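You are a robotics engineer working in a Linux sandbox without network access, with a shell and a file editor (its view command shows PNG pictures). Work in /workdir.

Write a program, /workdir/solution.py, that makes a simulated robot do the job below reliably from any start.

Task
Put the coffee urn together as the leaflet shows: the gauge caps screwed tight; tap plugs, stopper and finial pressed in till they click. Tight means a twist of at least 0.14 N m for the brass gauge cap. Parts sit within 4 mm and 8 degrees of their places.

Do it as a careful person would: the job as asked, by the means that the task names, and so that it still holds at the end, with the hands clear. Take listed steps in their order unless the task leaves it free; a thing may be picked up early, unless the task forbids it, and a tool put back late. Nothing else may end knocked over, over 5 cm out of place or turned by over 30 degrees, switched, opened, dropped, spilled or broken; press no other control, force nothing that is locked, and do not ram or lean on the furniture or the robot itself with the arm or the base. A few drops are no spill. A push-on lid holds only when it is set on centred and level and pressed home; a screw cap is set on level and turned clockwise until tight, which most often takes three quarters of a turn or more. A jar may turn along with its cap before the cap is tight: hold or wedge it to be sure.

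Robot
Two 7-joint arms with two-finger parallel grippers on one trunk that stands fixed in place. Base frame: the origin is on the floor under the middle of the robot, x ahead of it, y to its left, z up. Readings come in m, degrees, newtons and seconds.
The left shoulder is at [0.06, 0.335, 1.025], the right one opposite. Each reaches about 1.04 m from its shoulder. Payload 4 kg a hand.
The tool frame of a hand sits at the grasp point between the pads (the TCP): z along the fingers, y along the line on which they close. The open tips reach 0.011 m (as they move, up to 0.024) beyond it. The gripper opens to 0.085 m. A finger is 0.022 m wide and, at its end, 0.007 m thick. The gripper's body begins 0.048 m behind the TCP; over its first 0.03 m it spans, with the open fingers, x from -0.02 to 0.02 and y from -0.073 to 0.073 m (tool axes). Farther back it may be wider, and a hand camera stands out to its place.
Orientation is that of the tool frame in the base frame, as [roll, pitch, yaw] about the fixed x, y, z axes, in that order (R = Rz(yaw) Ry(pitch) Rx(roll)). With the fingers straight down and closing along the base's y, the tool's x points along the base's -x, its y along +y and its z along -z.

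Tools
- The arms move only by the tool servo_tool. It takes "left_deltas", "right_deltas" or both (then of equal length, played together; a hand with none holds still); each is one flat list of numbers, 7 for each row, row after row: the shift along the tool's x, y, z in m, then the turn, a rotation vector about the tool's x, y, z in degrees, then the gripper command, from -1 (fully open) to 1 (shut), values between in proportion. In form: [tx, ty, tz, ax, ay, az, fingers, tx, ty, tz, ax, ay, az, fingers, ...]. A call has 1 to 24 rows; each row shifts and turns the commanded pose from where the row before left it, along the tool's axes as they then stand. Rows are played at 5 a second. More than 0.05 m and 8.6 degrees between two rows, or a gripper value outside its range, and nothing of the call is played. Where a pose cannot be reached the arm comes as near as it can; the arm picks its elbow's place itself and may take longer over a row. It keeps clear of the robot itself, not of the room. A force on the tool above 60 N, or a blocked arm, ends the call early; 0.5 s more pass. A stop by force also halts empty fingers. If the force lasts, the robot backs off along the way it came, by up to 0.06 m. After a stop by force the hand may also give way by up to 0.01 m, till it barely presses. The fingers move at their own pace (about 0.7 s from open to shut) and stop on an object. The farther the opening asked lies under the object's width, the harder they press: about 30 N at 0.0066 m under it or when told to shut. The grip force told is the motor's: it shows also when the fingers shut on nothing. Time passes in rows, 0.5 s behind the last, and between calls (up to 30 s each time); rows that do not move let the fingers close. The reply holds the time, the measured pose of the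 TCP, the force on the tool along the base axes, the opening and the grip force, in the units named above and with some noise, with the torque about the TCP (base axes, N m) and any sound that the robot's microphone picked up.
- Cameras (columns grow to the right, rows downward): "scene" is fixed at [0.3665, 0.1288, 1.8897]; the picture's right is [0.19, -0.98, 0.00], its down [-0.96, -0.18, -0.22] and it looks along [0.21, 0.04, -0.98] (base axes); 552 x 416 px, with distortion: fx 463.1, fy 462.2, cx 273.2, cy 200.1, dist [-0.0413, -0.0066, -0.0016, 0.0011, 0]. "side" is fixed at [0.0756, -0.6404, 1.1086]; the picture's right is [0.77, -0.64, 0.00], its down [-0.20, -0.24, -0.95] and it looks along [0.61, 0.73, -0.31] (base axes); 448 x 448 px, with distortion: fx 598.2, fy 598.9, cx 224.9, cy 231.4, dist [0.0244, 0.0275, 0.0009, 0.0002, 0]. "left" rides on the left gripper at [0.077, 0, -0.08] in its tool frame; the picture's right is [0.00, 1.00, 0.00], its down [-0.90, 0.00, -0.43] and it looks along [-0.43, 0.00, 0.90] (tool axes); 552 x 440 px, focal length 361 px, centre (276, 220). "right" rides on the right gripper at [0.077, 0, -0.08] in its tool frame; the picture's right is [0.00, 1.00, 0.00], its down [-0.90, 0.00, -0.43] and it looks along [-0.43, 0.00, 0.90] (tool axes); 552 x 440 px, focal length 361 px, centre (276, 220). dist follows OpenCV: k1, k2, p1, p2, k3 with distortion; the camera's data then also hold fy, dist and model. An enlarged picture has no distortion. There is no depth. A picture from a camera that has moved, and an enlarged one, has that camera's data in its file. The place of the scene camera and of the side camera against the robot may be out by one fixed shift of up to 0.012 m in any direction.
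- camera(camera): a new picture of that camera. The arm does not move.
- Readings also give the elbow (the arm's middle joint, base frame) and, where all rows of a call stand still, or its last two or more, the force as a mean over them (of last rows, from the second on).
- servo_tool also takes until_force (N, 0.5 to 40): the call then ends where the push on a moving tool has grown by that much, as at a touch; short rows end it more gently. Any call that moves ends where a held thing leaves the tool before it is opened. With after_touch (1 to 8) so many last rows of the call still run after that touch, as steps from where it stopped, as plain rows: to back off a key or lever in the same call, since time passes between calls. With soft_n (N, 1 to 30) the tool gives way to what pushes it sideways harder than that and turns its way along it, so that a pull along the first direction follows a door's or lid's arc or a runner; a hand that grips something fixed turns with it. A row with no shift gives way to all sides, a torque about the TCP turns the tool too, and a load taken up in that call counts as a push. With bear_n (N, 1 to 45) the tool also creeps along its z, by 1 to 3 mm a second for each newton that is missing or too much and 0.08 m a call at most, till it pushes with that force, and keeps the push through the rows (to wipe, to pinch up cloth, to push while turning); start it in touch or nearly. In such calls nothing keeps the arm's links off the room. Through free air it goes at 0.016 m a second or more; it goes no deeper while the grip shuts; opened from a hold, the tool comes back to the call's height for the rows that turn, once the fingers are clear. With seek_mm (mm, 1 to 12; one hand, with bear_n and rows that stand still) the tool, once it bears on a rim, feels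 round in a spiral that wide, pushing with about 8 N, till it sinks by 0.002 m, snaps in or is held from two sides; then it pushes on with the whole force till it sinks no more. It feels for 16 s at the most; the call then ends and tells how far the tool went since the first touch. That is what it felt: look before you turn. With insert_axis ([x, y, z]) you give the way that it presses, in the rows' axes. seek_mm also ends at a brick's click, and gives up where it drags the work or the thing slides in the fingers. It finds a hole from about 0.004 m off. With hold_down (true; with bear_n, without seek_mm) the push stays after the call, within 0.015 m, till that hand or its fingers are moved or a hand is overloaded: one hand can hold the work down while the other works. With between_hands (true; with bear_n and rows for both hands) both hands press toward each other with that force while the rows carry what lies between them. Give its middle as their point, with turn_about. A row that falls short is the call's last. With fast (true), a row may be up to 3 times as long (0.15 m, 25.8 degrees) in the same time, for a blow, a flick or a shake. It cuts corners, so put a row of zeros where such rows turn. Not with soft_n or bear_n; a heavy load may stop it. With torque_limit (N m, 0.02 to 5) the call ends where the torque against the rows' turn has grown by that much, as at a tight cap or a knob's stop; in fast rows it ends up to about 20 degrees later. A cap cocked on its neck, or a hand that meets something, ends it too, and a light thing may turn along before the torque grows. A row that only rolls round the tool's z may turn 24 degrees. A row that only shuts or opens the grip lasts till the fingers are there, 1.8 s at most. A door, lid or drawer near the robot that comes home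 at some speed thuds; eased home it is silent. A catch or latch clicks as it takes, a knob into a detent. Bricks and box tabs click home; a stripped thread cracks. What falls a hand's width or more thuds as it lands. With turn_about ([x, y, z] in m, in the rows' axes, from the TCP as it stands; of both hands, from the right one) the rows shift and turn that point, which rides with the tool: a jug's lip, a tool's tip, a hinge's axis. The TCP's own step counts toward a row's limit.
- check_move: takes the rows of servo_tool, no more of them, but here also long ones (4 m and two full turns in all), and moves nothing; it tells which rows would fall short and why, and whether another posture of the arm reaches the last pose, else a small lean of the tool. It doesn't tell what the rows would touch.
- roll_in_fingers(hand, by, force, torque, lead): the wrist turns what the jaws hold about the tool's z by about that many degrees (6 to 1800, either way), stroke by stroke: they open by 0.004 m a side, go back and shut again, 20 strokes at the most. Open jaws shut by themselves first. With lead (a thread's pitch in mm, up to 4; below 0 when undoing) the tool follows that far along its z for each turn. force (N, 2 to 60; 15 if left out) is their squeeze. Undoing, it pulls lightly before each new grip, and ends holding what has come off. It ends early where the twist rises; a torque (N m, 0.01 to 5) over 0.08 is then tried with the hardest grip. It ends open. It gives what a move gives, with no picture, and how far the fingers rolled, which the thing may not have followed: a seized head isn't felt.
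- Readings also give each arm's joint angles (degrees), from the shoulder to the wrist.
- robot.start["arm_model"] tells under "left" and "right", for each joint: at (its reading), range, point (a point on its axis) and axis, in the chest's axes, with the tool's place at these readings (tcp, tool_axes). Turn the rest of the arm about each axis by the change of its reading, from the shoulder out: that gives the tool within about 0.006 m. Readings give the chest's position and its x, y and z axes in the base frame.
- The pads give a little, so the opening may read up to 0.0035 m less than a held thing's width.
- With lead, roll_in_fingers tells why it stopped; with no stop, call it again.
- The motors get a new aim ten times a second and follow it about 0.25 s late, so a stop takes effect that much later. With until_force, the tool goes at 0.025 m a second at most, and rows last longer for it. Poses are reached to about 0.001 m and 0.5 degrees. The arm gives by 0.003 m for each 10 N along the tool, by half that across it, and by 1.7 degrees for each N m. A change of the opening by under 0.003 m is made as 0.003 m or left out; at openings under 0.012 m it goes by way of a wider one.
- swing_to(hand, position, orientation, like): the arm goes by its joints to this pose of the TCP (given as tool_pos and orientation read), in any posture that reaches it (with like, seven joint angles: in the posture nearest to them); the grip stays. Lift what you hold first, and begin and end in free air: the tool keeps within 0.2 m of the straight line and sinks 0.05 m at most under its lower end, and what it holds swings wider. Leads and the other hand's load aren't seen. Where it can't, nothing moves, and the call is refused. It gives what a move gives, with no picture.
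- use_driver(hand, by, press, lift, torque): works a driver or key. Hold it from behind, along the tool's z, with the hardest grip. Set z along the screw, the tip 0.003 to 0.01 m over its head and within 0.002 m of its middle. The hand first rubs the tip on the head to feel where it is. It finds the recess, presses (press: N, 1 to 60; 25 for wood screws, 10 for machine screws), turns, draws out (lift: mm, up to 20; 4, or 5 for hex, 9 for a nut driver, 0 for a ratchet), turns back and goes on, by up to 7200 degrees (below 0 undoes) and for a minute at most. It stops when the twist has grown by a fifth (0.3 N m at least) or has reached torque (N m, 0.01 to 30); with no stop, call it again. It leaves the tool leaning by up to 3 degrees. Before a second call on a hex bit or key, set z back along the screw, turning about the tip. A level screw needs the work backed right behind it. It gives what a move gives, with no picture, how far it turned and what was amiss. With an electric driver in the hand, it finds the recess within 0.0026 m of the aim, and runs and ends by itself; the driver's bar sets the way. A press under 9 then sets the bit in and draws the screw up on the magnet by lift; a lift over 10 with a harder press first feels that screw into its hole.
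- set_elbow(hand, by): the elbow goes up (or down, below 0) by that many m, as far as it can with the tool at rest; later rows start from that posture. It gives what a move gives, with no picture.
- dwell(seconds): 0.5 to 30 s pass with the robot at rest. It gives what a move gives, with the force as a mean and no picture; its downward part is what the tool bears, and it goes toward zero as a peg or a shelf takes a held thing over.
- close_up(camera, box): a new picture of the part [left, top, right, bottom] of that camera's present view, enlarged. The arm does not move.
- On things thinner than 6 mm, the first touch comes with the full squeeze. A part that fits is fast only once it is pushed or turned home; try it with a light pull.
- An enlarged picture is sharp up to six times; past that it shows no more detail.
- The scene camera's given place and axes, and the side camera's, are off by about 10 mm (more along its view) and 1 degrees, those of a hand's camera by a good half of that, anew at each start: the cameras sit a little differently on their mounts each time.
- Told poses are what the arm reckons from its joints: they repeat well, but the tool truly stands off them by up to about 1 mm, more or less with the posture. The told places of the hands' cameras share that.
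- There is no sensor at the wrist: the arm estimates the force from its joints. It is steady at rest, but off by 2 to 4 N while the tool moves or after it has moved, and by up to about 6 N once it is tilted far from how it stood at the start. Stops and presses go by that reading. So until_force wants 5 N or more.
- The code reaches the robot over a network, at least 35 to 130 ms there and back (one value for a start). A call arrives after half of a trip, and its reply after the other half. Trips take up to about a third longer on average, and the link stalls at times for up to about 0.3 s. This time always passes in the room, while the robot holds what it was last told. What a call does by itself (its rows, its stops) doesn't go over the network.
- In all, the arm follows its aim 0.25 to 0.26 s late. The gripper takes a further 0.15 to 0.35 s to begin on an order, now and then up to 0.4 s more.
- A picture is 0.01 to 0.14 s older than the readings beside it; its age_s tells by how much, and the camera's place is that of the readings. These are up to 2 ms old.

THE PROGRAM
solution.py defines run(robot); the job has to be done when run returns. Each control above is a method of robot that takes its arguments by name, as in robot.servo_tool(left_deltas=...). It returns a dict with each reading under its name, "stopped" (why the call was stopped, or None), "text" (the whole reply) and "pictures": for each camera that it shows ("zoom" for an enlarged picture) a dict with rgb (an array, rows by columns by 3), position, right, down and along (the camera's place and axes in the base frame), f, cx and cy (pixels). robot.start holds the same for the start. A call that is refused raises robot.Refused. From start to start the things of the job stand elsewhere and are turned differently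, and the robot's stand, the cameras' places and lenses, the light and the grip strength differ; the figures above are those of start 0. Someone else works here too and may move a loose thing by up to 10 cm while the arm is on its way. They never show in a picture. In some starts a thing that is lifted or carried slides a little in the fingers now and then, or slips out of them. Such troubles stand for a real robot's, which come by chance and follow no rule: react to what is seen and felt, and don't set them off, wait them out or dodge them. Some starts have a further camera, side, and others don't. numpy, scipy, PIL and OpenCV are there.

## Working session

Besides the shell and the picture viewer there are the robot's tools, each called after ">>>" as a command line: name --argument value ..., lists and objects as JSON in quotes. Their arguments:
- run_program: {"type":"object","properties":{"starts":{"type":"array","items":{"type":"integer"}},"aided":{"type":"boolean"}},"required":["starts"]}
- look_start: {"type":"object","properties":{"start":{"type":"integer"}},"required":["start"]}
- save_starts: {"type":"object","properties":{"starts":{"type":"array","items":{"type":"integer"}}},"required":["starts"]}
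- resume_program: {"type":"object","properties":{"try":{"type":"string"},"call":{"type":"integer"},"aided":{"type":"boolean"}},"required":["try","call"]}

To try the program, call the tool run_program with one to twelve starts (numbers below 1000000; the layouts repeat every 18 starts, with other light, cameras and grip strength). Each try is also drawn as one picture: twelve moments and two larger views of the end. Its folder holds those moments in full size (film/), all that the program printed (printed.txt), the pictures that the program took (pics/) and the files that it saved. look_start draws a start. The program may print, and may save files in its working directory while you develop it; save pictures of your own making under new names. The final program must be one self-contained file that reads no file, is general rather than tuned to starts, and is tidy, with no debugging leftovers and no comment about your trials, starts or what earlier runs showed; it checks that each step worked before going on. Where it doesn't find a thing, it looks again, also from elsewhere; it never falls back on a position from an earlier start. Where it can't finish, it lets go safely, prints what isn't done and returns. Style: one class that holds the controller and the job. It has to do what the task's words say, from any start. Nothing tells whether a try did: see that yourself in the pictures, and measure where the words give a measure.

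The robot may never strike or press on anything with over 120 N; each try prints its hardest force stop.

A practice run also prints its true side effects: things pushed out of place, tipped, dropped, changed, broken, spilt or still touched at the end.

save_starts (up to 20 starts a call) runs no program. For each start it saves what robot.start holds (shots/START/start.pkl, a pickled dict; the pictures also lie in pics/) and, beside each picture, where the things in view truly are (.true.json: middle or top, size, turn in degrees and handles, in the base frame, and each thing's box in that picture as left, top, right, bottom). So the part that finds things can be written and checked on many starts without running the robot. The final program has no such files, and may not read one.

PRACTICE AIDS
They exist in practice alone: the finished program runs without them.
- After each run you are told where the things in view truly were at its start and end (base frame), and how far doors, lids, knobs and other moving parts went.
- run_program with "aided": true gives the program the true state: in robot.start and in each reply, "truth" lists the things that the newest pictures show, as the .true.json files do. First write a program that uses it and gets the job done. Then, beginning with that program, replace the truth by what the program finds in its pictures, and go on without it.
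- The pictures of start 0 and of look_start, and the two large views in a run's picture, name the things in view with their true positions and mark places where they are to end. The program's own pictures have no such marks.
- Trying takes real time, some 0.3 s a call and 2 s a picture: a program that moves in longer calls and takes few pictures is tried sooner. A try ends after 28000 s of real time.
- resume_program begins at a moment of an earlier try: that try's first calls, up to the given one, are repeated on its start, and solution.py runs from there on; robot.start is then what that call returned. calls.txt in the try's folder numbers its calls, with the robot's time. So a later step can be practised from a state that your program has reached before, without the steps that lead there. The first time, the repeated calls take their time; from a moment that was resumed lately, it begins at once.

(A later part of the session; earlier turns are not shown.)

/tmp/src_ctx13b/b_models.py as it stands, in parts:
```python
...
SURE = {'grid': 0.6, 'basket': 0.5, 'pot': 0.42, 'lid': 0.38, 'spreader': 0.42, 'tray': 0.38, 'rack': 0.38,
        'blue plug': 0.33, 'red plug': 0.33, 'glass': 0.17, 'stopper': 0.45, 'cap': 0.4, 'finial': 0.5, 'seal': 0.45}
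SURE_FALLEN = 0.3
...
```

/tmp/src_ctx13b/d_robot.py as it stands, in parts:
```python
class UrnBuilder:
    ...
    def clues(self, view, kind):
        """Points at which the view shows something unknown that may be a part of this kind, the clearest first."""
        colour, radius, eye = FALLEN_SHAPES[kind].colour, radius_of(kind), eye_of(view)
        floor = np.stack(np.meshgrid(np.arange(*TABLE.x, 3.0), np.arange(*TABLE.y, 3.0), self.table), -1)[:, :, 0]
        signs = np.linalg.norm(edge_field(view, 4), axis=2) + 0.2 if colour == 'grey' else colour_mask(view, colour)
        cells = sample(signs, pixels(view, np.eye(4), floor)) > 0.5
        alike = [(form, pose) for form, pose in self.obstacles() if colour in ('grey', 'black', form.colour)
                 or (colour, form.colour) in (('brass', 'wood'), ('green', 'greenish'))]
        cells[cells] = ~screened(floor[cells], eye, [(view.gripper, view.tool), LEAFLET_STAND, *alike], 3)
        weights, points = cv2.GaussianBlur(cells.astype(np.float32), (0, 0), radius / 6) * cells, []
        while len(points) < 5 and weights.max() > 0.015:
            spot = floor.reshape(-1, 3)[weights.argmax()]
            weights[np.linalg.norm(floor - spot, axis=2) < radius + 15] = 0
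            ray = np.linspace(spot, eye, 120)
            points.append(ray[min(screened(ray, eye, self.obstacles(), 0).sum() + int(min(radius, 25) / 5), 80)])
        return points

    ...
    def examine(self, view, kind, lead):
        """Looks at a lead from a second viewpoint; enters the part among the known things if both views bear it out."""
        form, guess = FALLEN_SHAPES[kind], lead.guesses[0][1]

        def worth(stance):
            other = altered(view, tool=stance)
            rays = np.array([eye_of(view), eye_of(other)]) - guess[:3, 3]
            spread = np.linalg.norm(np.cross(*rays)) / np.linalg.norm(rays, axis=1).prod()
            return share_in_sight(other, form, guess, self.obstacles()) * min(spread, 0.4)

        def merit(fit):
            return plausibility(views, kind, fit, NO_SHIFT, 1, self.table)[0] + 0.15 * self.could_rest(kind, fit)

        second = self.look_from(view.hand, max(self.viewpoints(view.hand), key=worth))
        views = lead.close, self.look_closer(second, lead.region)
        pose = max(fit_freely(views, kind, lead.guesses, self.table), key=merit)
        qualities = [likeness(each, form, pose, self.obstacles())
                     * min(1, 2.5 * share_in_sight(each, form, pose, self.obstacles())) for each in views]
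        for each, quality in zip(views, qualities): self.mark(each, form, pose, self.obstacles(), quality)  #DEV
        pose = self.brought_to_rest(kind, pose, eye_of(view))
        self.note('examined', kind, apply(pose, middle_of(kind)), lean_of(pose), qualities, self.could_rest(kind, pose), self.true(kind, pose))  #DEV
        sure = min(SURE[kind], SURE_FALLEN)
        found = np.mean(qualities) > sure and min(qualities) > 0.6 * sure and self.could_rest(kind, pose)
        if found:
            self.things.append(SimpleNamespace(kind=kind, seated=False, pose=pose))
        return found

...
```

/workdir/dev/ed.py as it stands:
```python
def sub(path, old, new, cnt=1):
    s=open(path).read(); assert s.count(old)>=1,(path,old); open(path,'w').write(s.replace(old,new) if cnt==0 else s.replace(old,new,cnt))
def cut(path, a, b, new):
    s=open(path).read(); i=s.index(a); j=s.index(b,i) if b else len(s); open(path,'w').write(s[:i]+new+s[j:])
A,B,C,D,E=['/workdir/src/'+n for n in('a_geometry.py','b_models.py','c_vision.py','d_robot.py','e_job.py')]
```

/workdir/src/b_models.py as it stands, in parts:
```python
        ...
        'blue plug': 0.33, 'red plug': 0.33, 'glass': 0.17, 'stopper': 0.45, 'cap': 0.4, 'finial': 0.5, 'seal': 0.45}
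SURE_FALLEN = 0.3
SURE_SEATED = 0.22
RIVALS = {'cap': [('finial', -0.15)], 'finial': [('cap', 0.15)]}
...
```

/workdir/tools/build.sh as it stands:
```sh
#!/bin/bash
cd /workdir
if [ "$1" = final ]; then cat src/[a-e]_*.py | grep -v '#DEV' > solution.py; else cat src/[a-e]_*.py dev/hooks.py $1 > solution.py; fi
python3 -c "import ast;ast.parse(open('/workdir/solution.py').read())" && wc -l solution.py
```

```bash
cd /workdir && grep -n -E "examined|gone|Trying|set down" runs/074_start200/out.txt | cut -c1-220; echo ----; grep -h "examined seal" runs/*/out.txt | cut -c1-200 | tail -70
```

```text
311:Trying again: the seal got stuck on the end of the glass.
316:   ! set down 0.00 22.14 
318:Trying again: the seal has to be taken anew.
340:   examined seal [777.0 460.8 747.9] 100.12 (0.00 0.00) True 
344:   examined seal [765.2 435.7 782.6] 98.93 (0.35 0.36) True 
384:   gone seal 0.15
398:   examined seal [759.2 465.9 780.9] 112.64 (0.30 0.33) True 
404:Trying again: the seal is not where it was.
422:   examined seal [760.8 466.6 777.4] 112.85 (0.25 0.33) True 
426:   examined seal [756.9 466.2 784.6] 111.96 (0.35 0.32) True 
432:Trying again: the seal is not where it was.
450:   examined seal [766.9 451.0 777.6] 111.97 (0.33 0.26) True 
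454:   examined seal [765.4 438.5 770.5] 75.05 (0.23 0.24) True 
458:   examined seal [745.8 397.2 772.6] 96.95 (0.08 0.05) True 
470:   examined seal [726.3 497.3 758.7] 107.58 (0.08 0.01) True 
474:   examined seal [729.0 493.9 769.7] 107.42 (0.28 0.01) True 
478:   examined seal [692.6 479.9 760.0] 90.00 (0.02 0.07) True 
500:   examined seal [780.5 468.9 738.8] 101.26 (0.00 0.00) True 
504:   examined seal [778.9 465.6 741.6] 101.62 (0.00 0.00) True 
508:   examined seal [761.4 434.2 796.8] 104.72 (0.42 0.44) False 
518:   examined seal [603.9 -269.2 725.4] 0.00 (0.72 0.77) True 
----
   examined seal [806.3 474.5 769.7] 90.00 (0.08 0.05) True 
   examined seal [525.0 -112.3 728.3] 90.00 (0.57 0.73) True 
   examined seal [525.1 -111.9 728.3] 90.00 (0.58 0.69) True 
   examined seal [526.3 -112.8 728.3] 90.00 (0.55 0.70) True 
   examined seal [526.0 -112.9 728.3] 90.00 (0.56 0.72) True 
   examined seal [525.1 -39.2 723.6] 0.00 (0.83 0.78) True 
   examined seal [560.2 -133.6 725.8] 0.00 (0.85 0.80) True 
   examined seal [560.0 -30.4 723.7] 0.00 (0.72 0.80) True 
   examined seal [525.6 -111.8 728.3] 90.00 (0.56 0.63) True 
   examined seal [524.7 -111.6 728.3] 90.00 (0.51 0.63) True 
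   examined seal [606.8 175.1 728.3] 90.00 (0.16 0.05) True 
   examined seal [719.8 451.7 776.0] 59.30 (0.51 0.47) True 
   examined seal [808.4 482.3 759.9] 70.35 (0.00 0.18) False 
   examined seal [731.7 481.5 734.2] 62.60 (0.00 0.00) False 
   examined seal [751.1 430.1 777.1] 79.11 (0.10 0.05) True 
   examined seal [787.6 516.3 778.8] 116.62 (0.12 0.30) True 
   examined seal [777.4 518.8 774.4] 90.00 (0.10 0.04) True 
   examined seal [605.8 176.1 731.2] 90.00 (0.05 0.01) True 
   examined seal [755.1 449.0 758.5] 128.81 (0.00 0.00) False 
   examined seal [524.0 -111.5 728.2] 90.00 (0.50 0.63) True 
   examined seal [524.2 -112.7 730.8] 90.00 (0.52 0.69) True 
   examined seal [523.5 -111.3 728.3] 90.00 (0.54 0.67) True 
   examined seal [524.3 -110.7 728.3] 90.00 (0.58 0.61) True 
   examined seal [524.2 -111.2 728.3] 90.00 (0.53 0.65) True 
   examined seal [523.0 -111.3 728.3] 90.00 (0.65 0.55) True 
   examined seal [523.5 -110.5 728.3] 90.00 (0.69 0.46) True 
   examined seal [521.6 -109.6 728.3] 90.00 (0.72 0.63) True 
   examined seal [521.4 -109.4 728.3] 90.00 (0.69 0.59) True 
   examined seal [520.5 -108.5 728.3] 90.00 (0.68 0.58) True 
   examined seal [520.8 -108.6 728.3] 90.00 (0.73 0.53) True 
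   examined seal [765.1 463.7 738.2] 128.86 (0.00 0.00) False 
   examined seal [755.4 449.3 758.7] 128.87 (0.00 0.00) False 
   examined seal [521.3 -108.2 728.3] 90.00 (0.56 0.74) True 
   examined seal [604.7 175.8 728.2] 90.00 (0.09 0.03) True 
   examined seal [728.1 458.0 759.0] 57.01 (0.51 0.48) False 
   examined seal [523.2 -108.6 728.2] 90.00 (0.33 0.75) True 
   examined seal [521.7 -107.4 728.3] 90.00 (0.55 0.76) True 
   examined seal [522.1 -107.9 728.2] 90.00 (0.56 0.74) True 
   examined seal [521.1 -109.0 728.3] 90.00 (0.71 0.70) True 
   examined seal [522.4 -109.0 734.3] 90.00 (0.48 0.69) True 
   examined seal [525.6 -111.9 728.2] 90.00 (0.58 0.65) True 
   examined seal [679.2 -49.1 728.3] 90.00 (0.42 0.68) True 
   examined seal [680.8 -52.0 728.2] 90.00 (0.76 0.48) True 
   examined seal [734.0 420.9 734.9] 65.35 (0.00 0.00) False 
   examined seal [764.8 454.6 764.6] 61.99 (0.37 0.37) False 
   examined seal [769.5 444.5 770.5] 104.10 (0.29 0.26) True 
   examined seal [600.5 -271.0 724.9] 0.00 (0.84 0.81) True 
   examined seal [561.0 -49.6 724.9] 0.00 (0.83 0.83) True 
   examined seal [652.9 -45.1 724.6] 0.00 (0.80 0.78) True 
   examined seal [562.2 -30.1 724.4] 0.00 (0.79 0.82) True 
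   examined seal [509.1 -51.2 724.1] 0.00 (0.76 0.67) True 
   examined seal [560.1 -29.7 724.7] 0.00 (0.78 0.79) True 
   examined seal [560.9 -48.6 724.6] 0.00 (0.67 0.79) True 
   examined seal [560.6 -49.0 724.6] 0.00 (0.81 0.71) True 
   examined seal [560.5 -30.8 724.6] 0.00 (0.81 0.80) True 
   examined seal [777.0 460.8 747.9] 100.12 (0.00 0.00) True 
   examined seal [765.2 435.7 782.6] 98.93 (0.35 0.36) True 
   examined seal [759.2 465.9 780.9] 112.64 (0.30 0.33) True 
   examined seal [760.8 466.6 777.4] 112.85 (0.25 0.33) True 
   examined seal [756.9 466.2 784.6] 111.96 (0.35 0.32) True 
   examined seal [766.9 451.0 777.6] 111.97 (0.33 0.26) True 
   examined seal [765.4 438.5 770.5] 75.05 (0.23 0.24) True 
   examined seal [745.8 397.2 772.6] 96.95 (0.08 0.05) True 
   examined seal [726.3 497.3 758.7] 107.58 (0.08 0.01) True 
   examined seal [729.0 493.9 769.7] 107.42 (0.28 0.01) True 
   examined seal [692.6 479.9 760.0] 90.00 (0.02 0.07) True 
   examined seal [780.5 468.9 738.8] 101.26 (0.00 0.00) True 
   examined seal [778.9 465.6 741.6] 101.62 (0.00 0.00) True 
   examined seal [761.4 434.2 796.8] 104.72 (0.42 0.44) False 
   examined seal [603.9 -269.2 725.4] 0.00 (0.72 0.77) True 
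```

```bash
cd /workdir && sed -n 296,530p runs/074_start200/out.txt | grep -v -E "^\s*(keep|pic)" | cut -c1-170 | grep -v -E "^[0-9. ]+(left|right) " | head -120; grep -E "confirm seal" runs/074_start200/out.txt | cut -c1-200
```

```text
#242 t=339 r [621.1 148.1 956.2] e[-0.1 -0.3 -0.5][-0.1 0.1 0.0] F[-1.2 0.6 0.7] w=14.4 g=3.0 j=[36,49,-7,53,4,57,4] 
#243 t=340 r [621.1 148.0 956.7]  F[-1.0 0.2 0.2] w=17.5 g=1.0 j=[36,49,-7,53,4,57,4] 
#244 t=343 r [622.2 149.5 947.7] e[1.0 1.1 4.0][0.2 -0.3 -0.0] F[-1.0 -1.1 5.8] w=17.9 g=6.7 j=[36,49,-7,54,4,55,4] 
#245 t=344 r [621.2 148.8 947.8] e[-0.0 0.4 0.1][0.2 -0.3 -0.0] F[-0.6 -0.7 2.9] w=17.9 g=6.2 j=[36,49,-7,55,4,55,4] 
   height 0.00 
#246 t=345 r [620.9 148.8 946.6]  F[-1.1 -0.8 1.0] w=26.0 g=0.1 j=[36,49,-7,55,4,54,4] 
#247 t=346 r [622.1 148.9 953.6] e[0.9 0.5 0.4][-0.2 0.3 -0.0] F[-1.1 -0.1 1.0] w=26.0 g=0.0 j=[36,49,-7,52,4,57,4] 
#248 t=347 r [621.9 148.1 953.6]  F[-1.2 0.2 1.7] w=17.9 g=12.6 j=[36,49,-7,53,4,57,4] 
   ! 17.90 
#249 t=349 r [622.2 148.4 953.9]  F[-0.8 -0.2 0.9] w=25.6 g=0.0 j=[36,49,-7,53,4,57,4] 
#250 t=350 r [620.9 148.3 948.7] e[-0.3 -0.1 0.0][0.2 -0.3 -0.0] F[-0.1 0.1 0.9] w=25.6 g=0.0 j=[36,48,-7,55,4,54,4] 
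#251 t=351 r [620.9 148.3 948.7]  F[-0.1 0.0 1.0] w=17.9 g=6.9 j=[36,48,-7,55,4,54,4] 
#252 t=352 r [620.9 148.4 959.6] e[-0.3 0.0 -0.6][-0.1 0.2 -0.0] F[0.5 -0.5 0.1] w=17.9 g=6.9 j=[36,48,-7,52,4,58,4] 
#253 t=354 r [620.9 148.4 959.6]  F[0.4 -0.5 0.3] w=17.9 g=18.0 j=[36,48,-7,52,4,58,4] 
#254 t=356 r [621.7 148.4 981.2] e[0.8 0.0 1.0][0.1 -0.1 -0.0] F[-0.4 0.1 -0.3] w=17.9 g=17.5 j=[36,48,-7,50,4,61,4] 
Trying again: the seal got stuck on the end of the glass.
#258 t=362 r [599.7 -270.5 787.6] e[1.0 -0.6 -0.2][0.1 -0.1 0.2] F[0.3 0.3 3.0] w=17.9 g=17.7 j=[11,40,4,110,0,8,-7] 
#259 t=365 r [598.4 -270.0 750.9] e[-0.3 -0.1 4.1][0.1 0.1 -0.3] F[-1.0 -0.9 3.1] w=17.9 g=18.3 j=[11,45,4,111,-1,3,-8] ["stopped in row 8 (right hand): the force on the 
#260 t=366 r [598.3 -270.0 750.8]  F[-0.9 -0.7 2.5] w=25.6 g=0.0 j=[11,45,4,111,-1,3,-8] 
   ! set down 0.00 22.14 
#261 t=368 r [599.4 -270.4 787.7] e[0.7 -0.5 -0.1][0.1 0.0 -0.3] F[-0.6 0.8 2.1] w=25.6 g=0.1 j=[11,40,5,110,0,8,-8] 
Trying again: the seal has to be taken anew.
#263 t=371 r [590.5 115.7 1110.1] e[-2.7 0.9 -0.9][0.0 -0.1 0.3] F[0.2 1.0 1.9] w=85.2 g=0.1 j=[59,40,24,45,4,74,-43] 
   lead seal [782.5 490.0 725.4] 0.28 
   lead seal [622.2 149.1 930.8] () ()
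   lead seal [623.1 69.2 929.9] () ()
   lead seal [763.1 451.3 775.4] 0.32 
   lead seal [711.4 392.5 779.6] 0.14 
   lead seal [760.4 427.2 775.4] 0.29 
   lead seal [733.0 389.7 788.0] 0.19 
   lead seal [696.3 456.6 775.4] 0.28 
#274 t=375 r [593.2 114.7 1111.0] e[-0.0 -0.1 -0.0][0.0 -0.1 0.3] F[-0.2 0.9 1.7] w=85.2 g=0.0 j=[59,40,24,45,4,74,-43] 
   examined seal [777.0 460.8 747.9] 100.12 (0.00 0.00) True 
#278 t=379 r [593.2 114.7 1111.1] e[-0.0 -0.1 0.1][-0.0 -0.1 -0.2] F[-0.1 0.8 1.5] w=85.2 g=0.0 j=[59,41,24,45,4,75,-43] 
   examined seal [765.2 435.7 782.6] 98.93 (0.35 0.36) True 
#282 t=387 r [562.0 -52.5 788.7] e[-2.0 -0.2 0.3][0.1 0.3 -0.2] F[-0.6 1.2 0.7] w=31.6 g=0.0 j=[27,42,-2,104,2,12,0] 
   before [-0.2 -0.1 -0.1] 0.80 
#284 t=388 r [563.7 -53.1 773.1] e[-0.1 -0.7 -0.1][-0.5 -0.1 0.3] F[-0.5 -0.8 0.6] w=31.6 g=0.0 j=[28,44,-1,104,2,10,0] 
#285 t=390 r [563.8 -52.0 748.5] e[0.0 0.4 0.3][0.0 -0.1 -0.2] F[-0.6 -1.2 1.8] w=31.6 g=0.0 j=[28,47,-1,104,2,7,-1] 
#286 t=391 r [563.8 -52.0 748.7]  F[-0.6 -1.3 2.1] w=14.0 g=3.8 j=[28,47,-1,104,2,7,-1] 
#287 t=393 r [564.2 -52.4 787.9] e[0.4 -0.0 -0.3][0.0 -0.1 -0.2] F[0.4 0.4 0.6] w=14.0 g=3.8 j=[28,42,-1,104,2,12,-1] 
   grip 0.74 
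   place 10.09 45.00
#290 t=398 r [620.7 148.3 980.9] e[-0.8 0.0 0.7][0.2 -0.1 0.3] F[-0.8 0.1 1.1] w=14.0 g=3.7 j=[37,47,-6,51,2,59,5] 
   grip 0.62 
   base urn [-0.1 -0.1 0.1] 0.57 0.70
#292 t=400 r [622.0 149.0 963.1] e[0.3 0.2 -0.0][-0.2 0.0 -0.1] F[-0.2 1.3 0.4] w=14.0 g=3.9 j=[37,48,-5,52,2,58,4] 
   grip 0.59 
   base urn [0.1 0.2 0.3] 0.71 0.70
#294 t=401 r [622.3 148.4 960.7] e[0.4 -0.5 -0.7][0.3 0.3 0.1] F[-0.3 1.1 0.0] w=14.0 g=3.5 j=[37,48,-6,52,2,57,5] 
#295 t=402 r [621.9 149.2 958.1] e[0.0 0.3 0.2][-0.3 -0.1 0.1] F[-0.3 1.1 0.8] w=14.0 g=4.3 j=[37,48,-5,52,2,57,5] 
#296 t=403 r [621.9 149.2 958.1]  F[-0.2 1.1 0.9] w=17.2 g=0.7 j=[37,48,-5,52,2,57,4] 
#297 t=406 r [621.3 148.9 946.8] e[-0.6 -0.0 1.9][0.3 0.1 0.0] F[-0.2 1.0 2.8] w=17.9 g=4.1 j=[37,49,-6,54,2,55,5] 
   height 0.00 
#298 t=407 r [621.1 148.5 945.1]  F[-0.7 0.5 1.2] w=26.0 g=0.1 j=[37,49,-6,55,2,55,5] 
#299 t=408 r [622.1 148.3 954.6] e[0.2 -0.6 0.2][-0.1 0.2 0.0] F[-0.6 -0.2 -0.1] w=26.0 g=0.0 j=[37,49,-6,53,2,57,5] 
#300 t=410 r [622.3 149.2 954.6]  F[-0.6 0.4 0.4] w=14.8 g=0.0 j=[37,49,-5,53,3,56,4] 
   free 14.80 
#301 t=411 r [622.3 149.1 954.6]  F[-0.5 0.4 0.3] w=26.0 g=0.0 j=[37,49,-5,53,3,56,4] 
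#302 t=413 r [621.5 149.4 997.2] e[-0.8 0.3 0.6][0.0 0.0 0.0] F[0.4 0.1 -0.1] w=26.0 g=0.0 j=[38,47,-5,48,2,63,4] 
#304 t=415 r [544.4 70.0 1012.1] e[-0.1 -0.8 -0.1][0.0 0.0 0.0] F[0.5 0.8 0.6] w=26.0 g=0.1 j=[34,30,-7,76,2,51,5] 
   seated seal [-0.8 0.7 0.1] 0.70 0.75 
#306 t=417 r [544.8 70.6 1120.5] e[0.4 0.6 0.5][0.0 0.0 0.0] F[-0.2 0.0 0.1] w=26.0 g=0.0 j=[34,28,-7,60,2,70,5] 
#307 t=419 rswing [469.7 -270.4 1119.9] e[-0.3 -0.4 -0.1][0.2 -0.1 -0.2] F[0.0 1.7 1.5] w=26.0 g=0.0 j=[2,-3,-8,102,5,57,-13] 
#309 t=421 l [574.0 379.0 1090.7] e[0.6 0.0 0.2][-0.2 0.0 -0.1] F[-1.9 2.6 0.1] w=85.2 g=0.1 j=[-8,8,0,97,-6,45,11] 
   gone seal 0.15
   lead seal [610.0 717.5 725.4] 0.27 
   lead seal [761.3 454.5 774.4] 0.38 
   lead seal [747.9 475.9 774.4] 0.35 
   lead seal [761.3 430.5 774.4] 0.28 
   lead seal [726.5 483.9 774.4] 0.15 
#318 t=425 l [756.9 168.5 1078.6] e[-0.1 0.6 -1.1][0.4 0.0 0.2] F[-1.9 -0.1 0.8] w=85.2 g=0.0 j=[13,35,-1,61,4,53,-6] 
   examined seal [759.2 465.9 780.9] 112.64 (0.30 0.33) True 
   ! lean 112.64 final True w 18.70 world 8.05
#322 t=432 l [762.1 469.2 845.3] e[0.5 0.0 -1.0][-0.2 0.1 -0.1] F[-1.0 1.1 -0.5] w=32.0 g=0.0 j=[-8,61,8,43,-7,68,-24] 
   before [-1.7 -1.8 0.0] 0.01 
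Trying again: the seal is not where it was.
#325 t=435 l [572.2 377.9 1089.5] e[-1.2 -1.1 -1.0][-0.1 -0.3 0.1] F[-0.7 1.1 -0.6] w=85.2 g=0.0 j=[-11,8,-3,98,-5,44,10] 
   lead seal [610.0 717.5 725.4] 0.27 
   lead seal [761.0 451.7 774.3] 0.39 
   lead seal [750.3 473.1 774.3] 0.38 
   lead seal [761.0 427.7 774.3] 0.23 
   lead seal [729.0 481.1 774.3] 0.21 
   lead seal [704.9 478.4 774.3] () ()
#334 t=440 l [756.7 167.8 1079.2] e[-0.3 -0.1 -0.5][0.1 0.2 -0.1] F[-1.7 2.3 0.1] w=85.2 g=0.1 j=[12,35,-5,60,6,53,-7] 
   examined seal [760.8 466.6 777.4] 112.85 (0.25 0.33) True 
#338 t=444 l [756.3 167.6 1079.1] e[-0.7 -0.3 -0.6][0.0 0.2 -0.2] F[-1.6 2.5 0.3] w=85.2 g=0.1 j=[12,35,-5,60,6,53,-7] 
   examined seal [756.9 466.2 784.6] 111.96 (0.35 0.32) True 
   ! lean 111.96 final True w 18.70 world 21.96
#342 t=451 l [756.9 465.7 848.5] e[1.1 0.6 0.0][-0.3 -0.0 0.1] F[-1.6 0.7 -1.1] w=32.0 g=0.1 j=[0,52,12,66,2,43,-32] 
   before [0.7 -4.7 -0.0] 0.01 
Trying again: the seal is not where it was.
#345 t=455 l [592.3 101.6 1099.2] e[-1.1 -2.4 -1.3][0.0 -0.4 0.2] F[-1.6 0.9 0.6] w=84.8 g=0.0 j=[36,18,6,83,16,54,-37] 
   lead seal [623.2 69.2 930.3] () ()
   lead seal [763.2 448.2 775.4] 0.37 
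   lead seal [732.7 389.4 779.5] 0.24 
   lead seal [708.9 389.4 779.5] 0.16 
   lead seal [760.5 424.2 775.4] 0.27 
   lead seal [688.4 450.9 775.4] 0.14 
#354 t=460 l [573.9 380.2 1090.8] e[0.5 1.2 0.3][0.3 -0.0 0.1] F[-1.7 2.1 0.6] w=84.8 g=0.1 j=[2,8,11,97,-8,45,13] 
   examined seal [766.9 451.0 777.6] 111.97 (0.33 0.26) True 
#358 t=465 l [652.9 510.7 1037.1] e[0.7 -0.8 -0.7][-0.3 0.2 -0.2] F[-2.0 0.9 0.8] w=84.8 g=0.0 j=[-43,46,-17,53,-28,83,94] 
   examined seal [765.4 438.5 770.5] 75.05 (0.23 0.24) True 
#362 t=470 l [573.3 379.0 1091.1] e[-0.1 0.0 0.6][0.2 -0.3 0.0] F[-1.9 1.4 -0.1] w=84.8 g=0.1 j=[0,8,9,98,-8,45,13] 
   examined seal [745.8 397.2 772.6] 96.95 (0.08 0.05) True 
#366 t=475 l [723.3 364.1 1061.1] e[0.2 0.1 -2.2][0.1 0.4 -0.1] F[-2.4 1.3 -0.2] w=84.8 g=0.0 j=[1,32,9,65,-8,59,8] 
   lead seal [709.8 478.5 774.7] 0.17 
   lead seal [741.6 481.2 774.7] 0.18 
   lead seal [693.9 462.6 774.7] 0.16 
#372 t=478 l [652.3 511.5 1037.9] e[0.1 -0.0 0.1][0.1 -0.1 0.0] F[0.2 0.7 1.3] w=84.8 g=0.1 j=[-49,49,-34,54,-15,80,88] 
   examined seal [726.3 497.3 758.7] 107.58 (0.08 0.01) True 
#376 t=482 l [652.5 511.5 1038.0] e[0.3 -0.0 0.2][0.1 -0.1 0.0] F[0.2 0.7 1.3] w=84.8 g=0.2 j=[-49,49,-34,54,-15,80,88] 
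   examined seal [729.0 493.9 769.7] 107.42 (0.28 0.01) True 
#380 t=486 l [652.5 511.5 1038.0] e[0.3 -0.0 0.2][0.1 -0.1 0.0] F[0.3 0.7 1.3] w=84.8 g=0.1 j=[-49,49,-34,54,-15,80,88] 
   examined seal [692.6 479.9 760.0] 90.00 (0.02 0.07) True 
#383 t=490 l [651.5 511.8 1120.1] e[-1.0 0.3 0.1][-0.5 0.2 -0.0] F[-1.4 1.5 0.7] w=84.8 g=0.0 j=[-46,48,-34,39,-16,93,82] 
#384 t=494 lswing [470.2 410.5 1120.4] e[0.2 0.5 0.4][0.2 -0.1 0.1] F[-2.7 1.1 0.6] w=84.8 g=0.0 j=[-29,-3,-12,101,-9,58,20] 
#386 t=497 r [592.5 115.6 1110.0] e[-0.7 0.8 -1.0][0.1 0.2 -0.1] F[0.4 0.0 1.2] w=85.2 g=0.1 j=[44,41,-16,43,34,79,-56] 
   lead seal [780.0 482.5 725.4] 0.32 
   lead seal [623.2 69.2 930.3] () ()
   confirm seal [610.0 719.8 719.6] 0.28 0.17 () 
   confirm seal [564.7 -51.9 720.8] 0.40 0.78 () 
   confirm seal [504.0 -80.9 720.8] 0.39 0.80 () 
```

```bash
cd /workdir && cp -r src /tmp/src_ctx14a && cat > /tmp/e1.py <<'EOF'
exec(open('/workdir/dev/ed.py').read())
sub(B, "SURE_FALLEN = 0.3\n", "SURE_FALLEN = {**dict.fromkeys(SURE, 0.3), 'glass': 0.17, 'seal': 0.42}\n")
sub(D, "        sure = min(SURE[kind], SURE_FALLEN)\n", "        sure = SURE_FALLEN[kind]\n")
sub(D, "(('brass', 'wood'), ('green', 'greenish'))]", "(('brass', 'wood'), ('orange', 'brass'), ('green', 'greenish'))]")
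EOF
python3 /tmp/e1.py && grep -n "SURE_FALLEN" src/*.py dev/*.py | cut -c1-160; cat tools/resume.py; grep -n "" runs/074_start200/calls.txt | sed -n 258,266p | cut -c1-200
```

```text
src/b_models.py:182:SURE_FALLEN = {**dict.fromkeys(SURE, 0.3), 'glass': 0.17, 'seal': 0.42}
src/d_robot.py:508:        sure = SURE_FALLEN[kind]
"""python3 tools/resume.py RUN CALL [steps done] [kind lost] -> /tmp/r.py, a hook that restores the program's knowledge."""
import sys,pickle,base64,numpy as np
from types import SimpleNamespace
run,n=sys.argv[1],int(sys.argv[2])
ds=pickle.load(open(f'/workdir/runs/{run}/log.pkl','rb'))
d=[x for x in ds if x['n']>=n][0]
things=[SimpleNamespace(kind=t.kind,seated=t.seated,pose=t.pose) for t in d['things']]
done=int(sys.argv[3]) if len(sys.argv)>3 else sum(t.seated for t in things)-1
st=dict(things=things,table=d['table'],mounts={x['hand']:x['mount'] for x in ds if x['n']<=d['n']},whites={x['hand']:x['white'] for x in ds},done=done,lost=sys.argv[4:] )
print([(t.kind,t.seated) for t in things],done)
open('/tmp/r.py','w').write(f'''
import base64
ST=pickle.loads(base64.b64decode({base64.b64encode(pickle.dumps(st))!r}))
def _assemble(self,steps):
    self.things,self.table,self.mounts,self.whites=ST['things'],ST['table'],ST['mounts'],ST['whites']
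    del steps[:ST['done']]
    if ST['lost']:
        self.fallen.add(ST['lost'][0]); self.last_seen[ST['lost'][0]]=float(ST['lost'][1])
        del steps[int(ST['lost'][2]):]
    for h in SIDES: self.fingers[h]=self.width(h)
    while steps:
        self.awkward=[]
        part=self.persist(20,self.put_in,*steps[0])
        if part.kind=='cap':
            part.rolled=0; self.persist(3,self.tighten,part)
        steps.pop(0)
UrnBuilder.assemble=_assemble
_init0=UrnBuilder.__init__
def _init1(self,robot):
    fake=dict(position=[0,0,0],right=[1,0,0],down=[0,1,0],along=[0,0,1])
    robot.start['pictures']=dict(left=fake,right=fake)
    _init0(self,robot)
UrnBuilder.__init__=_init1
''')
258:258 362.2 s servo_tool
259:259 364.9 s servo_tool
260:260 366.0 s servo_tool
261:261 367.6 s servo_tool
262:262 367.7 s check_move
263:263 371.4 s servo_tool
264:264 371.5 s camera
265:265 372.5 s close_up
266:266 372.7 s close_up
```

```bash
cd /workdir && python3 tools/resume.py 074_start200 261 6 seal -270 8 && tools/build.sh /tmp/r.py
```

```text
[('urn', True), ('grid', True), ('basket', False), ('pot', False), ('tray', True), ('lid', False), ('rack', False), ('blue plug', True), ('glass', True), ('glass', True), ('stopper', False), ('cap', False), ('cap', False), ('finial', False), ('seal', False), ('red plug', True), ('spreader', False)] 6
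2010 solution.py
```

>>> resume_program --try "074_start200" --call 261

```text
start 200: the program ran to its end; ended at 1108 s after 368 calls; force stops 0; side effects: none; picture: runs/075_start200/film.png
truly, at the start (base frame, m): inner coffee pot middle [0.77, 0.292, 0.78], turned -79.0 degrees; brass filter basket middle [0.727, 0.444, 0.75], turned -88.0 degrees; water spreader middle [0.555, 0.441, 0.733], turned -91.0 degrees; domed urn lid middle [0.877, -0.22, 0.765], turned -84.0 degrees; urn drip tray middle [0.545, 0.302, 0.73], turned -88.0 degrees; black drip grid middle [0.646, 0.277, 0.734], turned -91.0 degrees; gauge glass middle [0.637, -0.046, 0.777], turned -85.0 degrees; orange gauge seal middle [0.564, -0.053, 0.724], turned -100.0 degrees; gauge glass middle [0.641, -0.093, 0.777], turned -85.0 degrees; orange gauge seal middle [0.504, -0.082, 0.724], turned -85.0 degrees; brass finial middle [0.714, -0.048, 0.738], turned -71.0 degrees; brass gauge cap middle [0.534, -0.146, 0.734], turned -122.0 degrees; blue tap plug middle [0.645, -0.143, 0.748], turned -85.0 degrees; brass gauge cap middle [0.518, -0.198, 0.734], turned -104.0 degrees; red tap plug middle [0.65, -0.199, 0.748], turned -85.0 degrees; black filler stopper middle [0.572, -0.203, 0.734], turned -105.0 degrees
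truly, at the end (base frame, m): inner coffee pot middle [0.714, 0.11, 0.87], turned -95.0 degrees; brass filter basket middle [0.714, 0.11, 0.915], turned -118.0 degrees; water spreader middle [0.713, 0.11, 0.936], turned -121.0 degrees; domed urn lid middle [0.877, -0.22, 0.765], turned -84.0 degrees; urn drip tray middle [0.563, 0.117, 0.734], turned -93.0 degrees; black drip grid middle [0.564, 0.117, 0.742], turned -93.0 degrees; gauge glass middle [0.618, 0.074, 0.875], turned -78.0 degrees; orange gauge seal middle [0.618, 0.074, 0.919], turned -153.0 degrees; gauge glass middle [0.622, 0.155, 0.875], turned -63.0 degrees; orange gauge seal middle [0.618, 0.122, 0.728], turned -152.0 degrees; brass finial middle [0.714, -0.048, 0.738], turned -71.0 degrees; brass gauge cap middle [0.622, 0.154, 0.92], turned 58.0 degrees; blue tap plug middle [0.566, 0.157, 0.831], turned -93.0 degrees; brass gauge cap middle [0.618, 0.074, 0.92], turned -89.0 degrees; red tap plug middle [0.562, 0.077, 0.831], turned -92.0 degrees; black filler stopper middle [0.709, 0.011, 0.908], turned -14.0 degrees
Trying again: the seal got stuck on the end of the glass.
Trying again: the seal has to be taken anew.
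Trying again: the seal got stuck on the end of the glass.
Trying again: the seal has to be taken anew.
The coffee urn is put together.
spent {'check_move': (41, 7), 'servo_tool': (223, 217), 'camera': (79, 31), 'close_up': (13, 5), 'dwell': (1, 1), 'swing_to': (7, 6), 'roll_in_fingers': (4, 96)} 402 cpu 39
```

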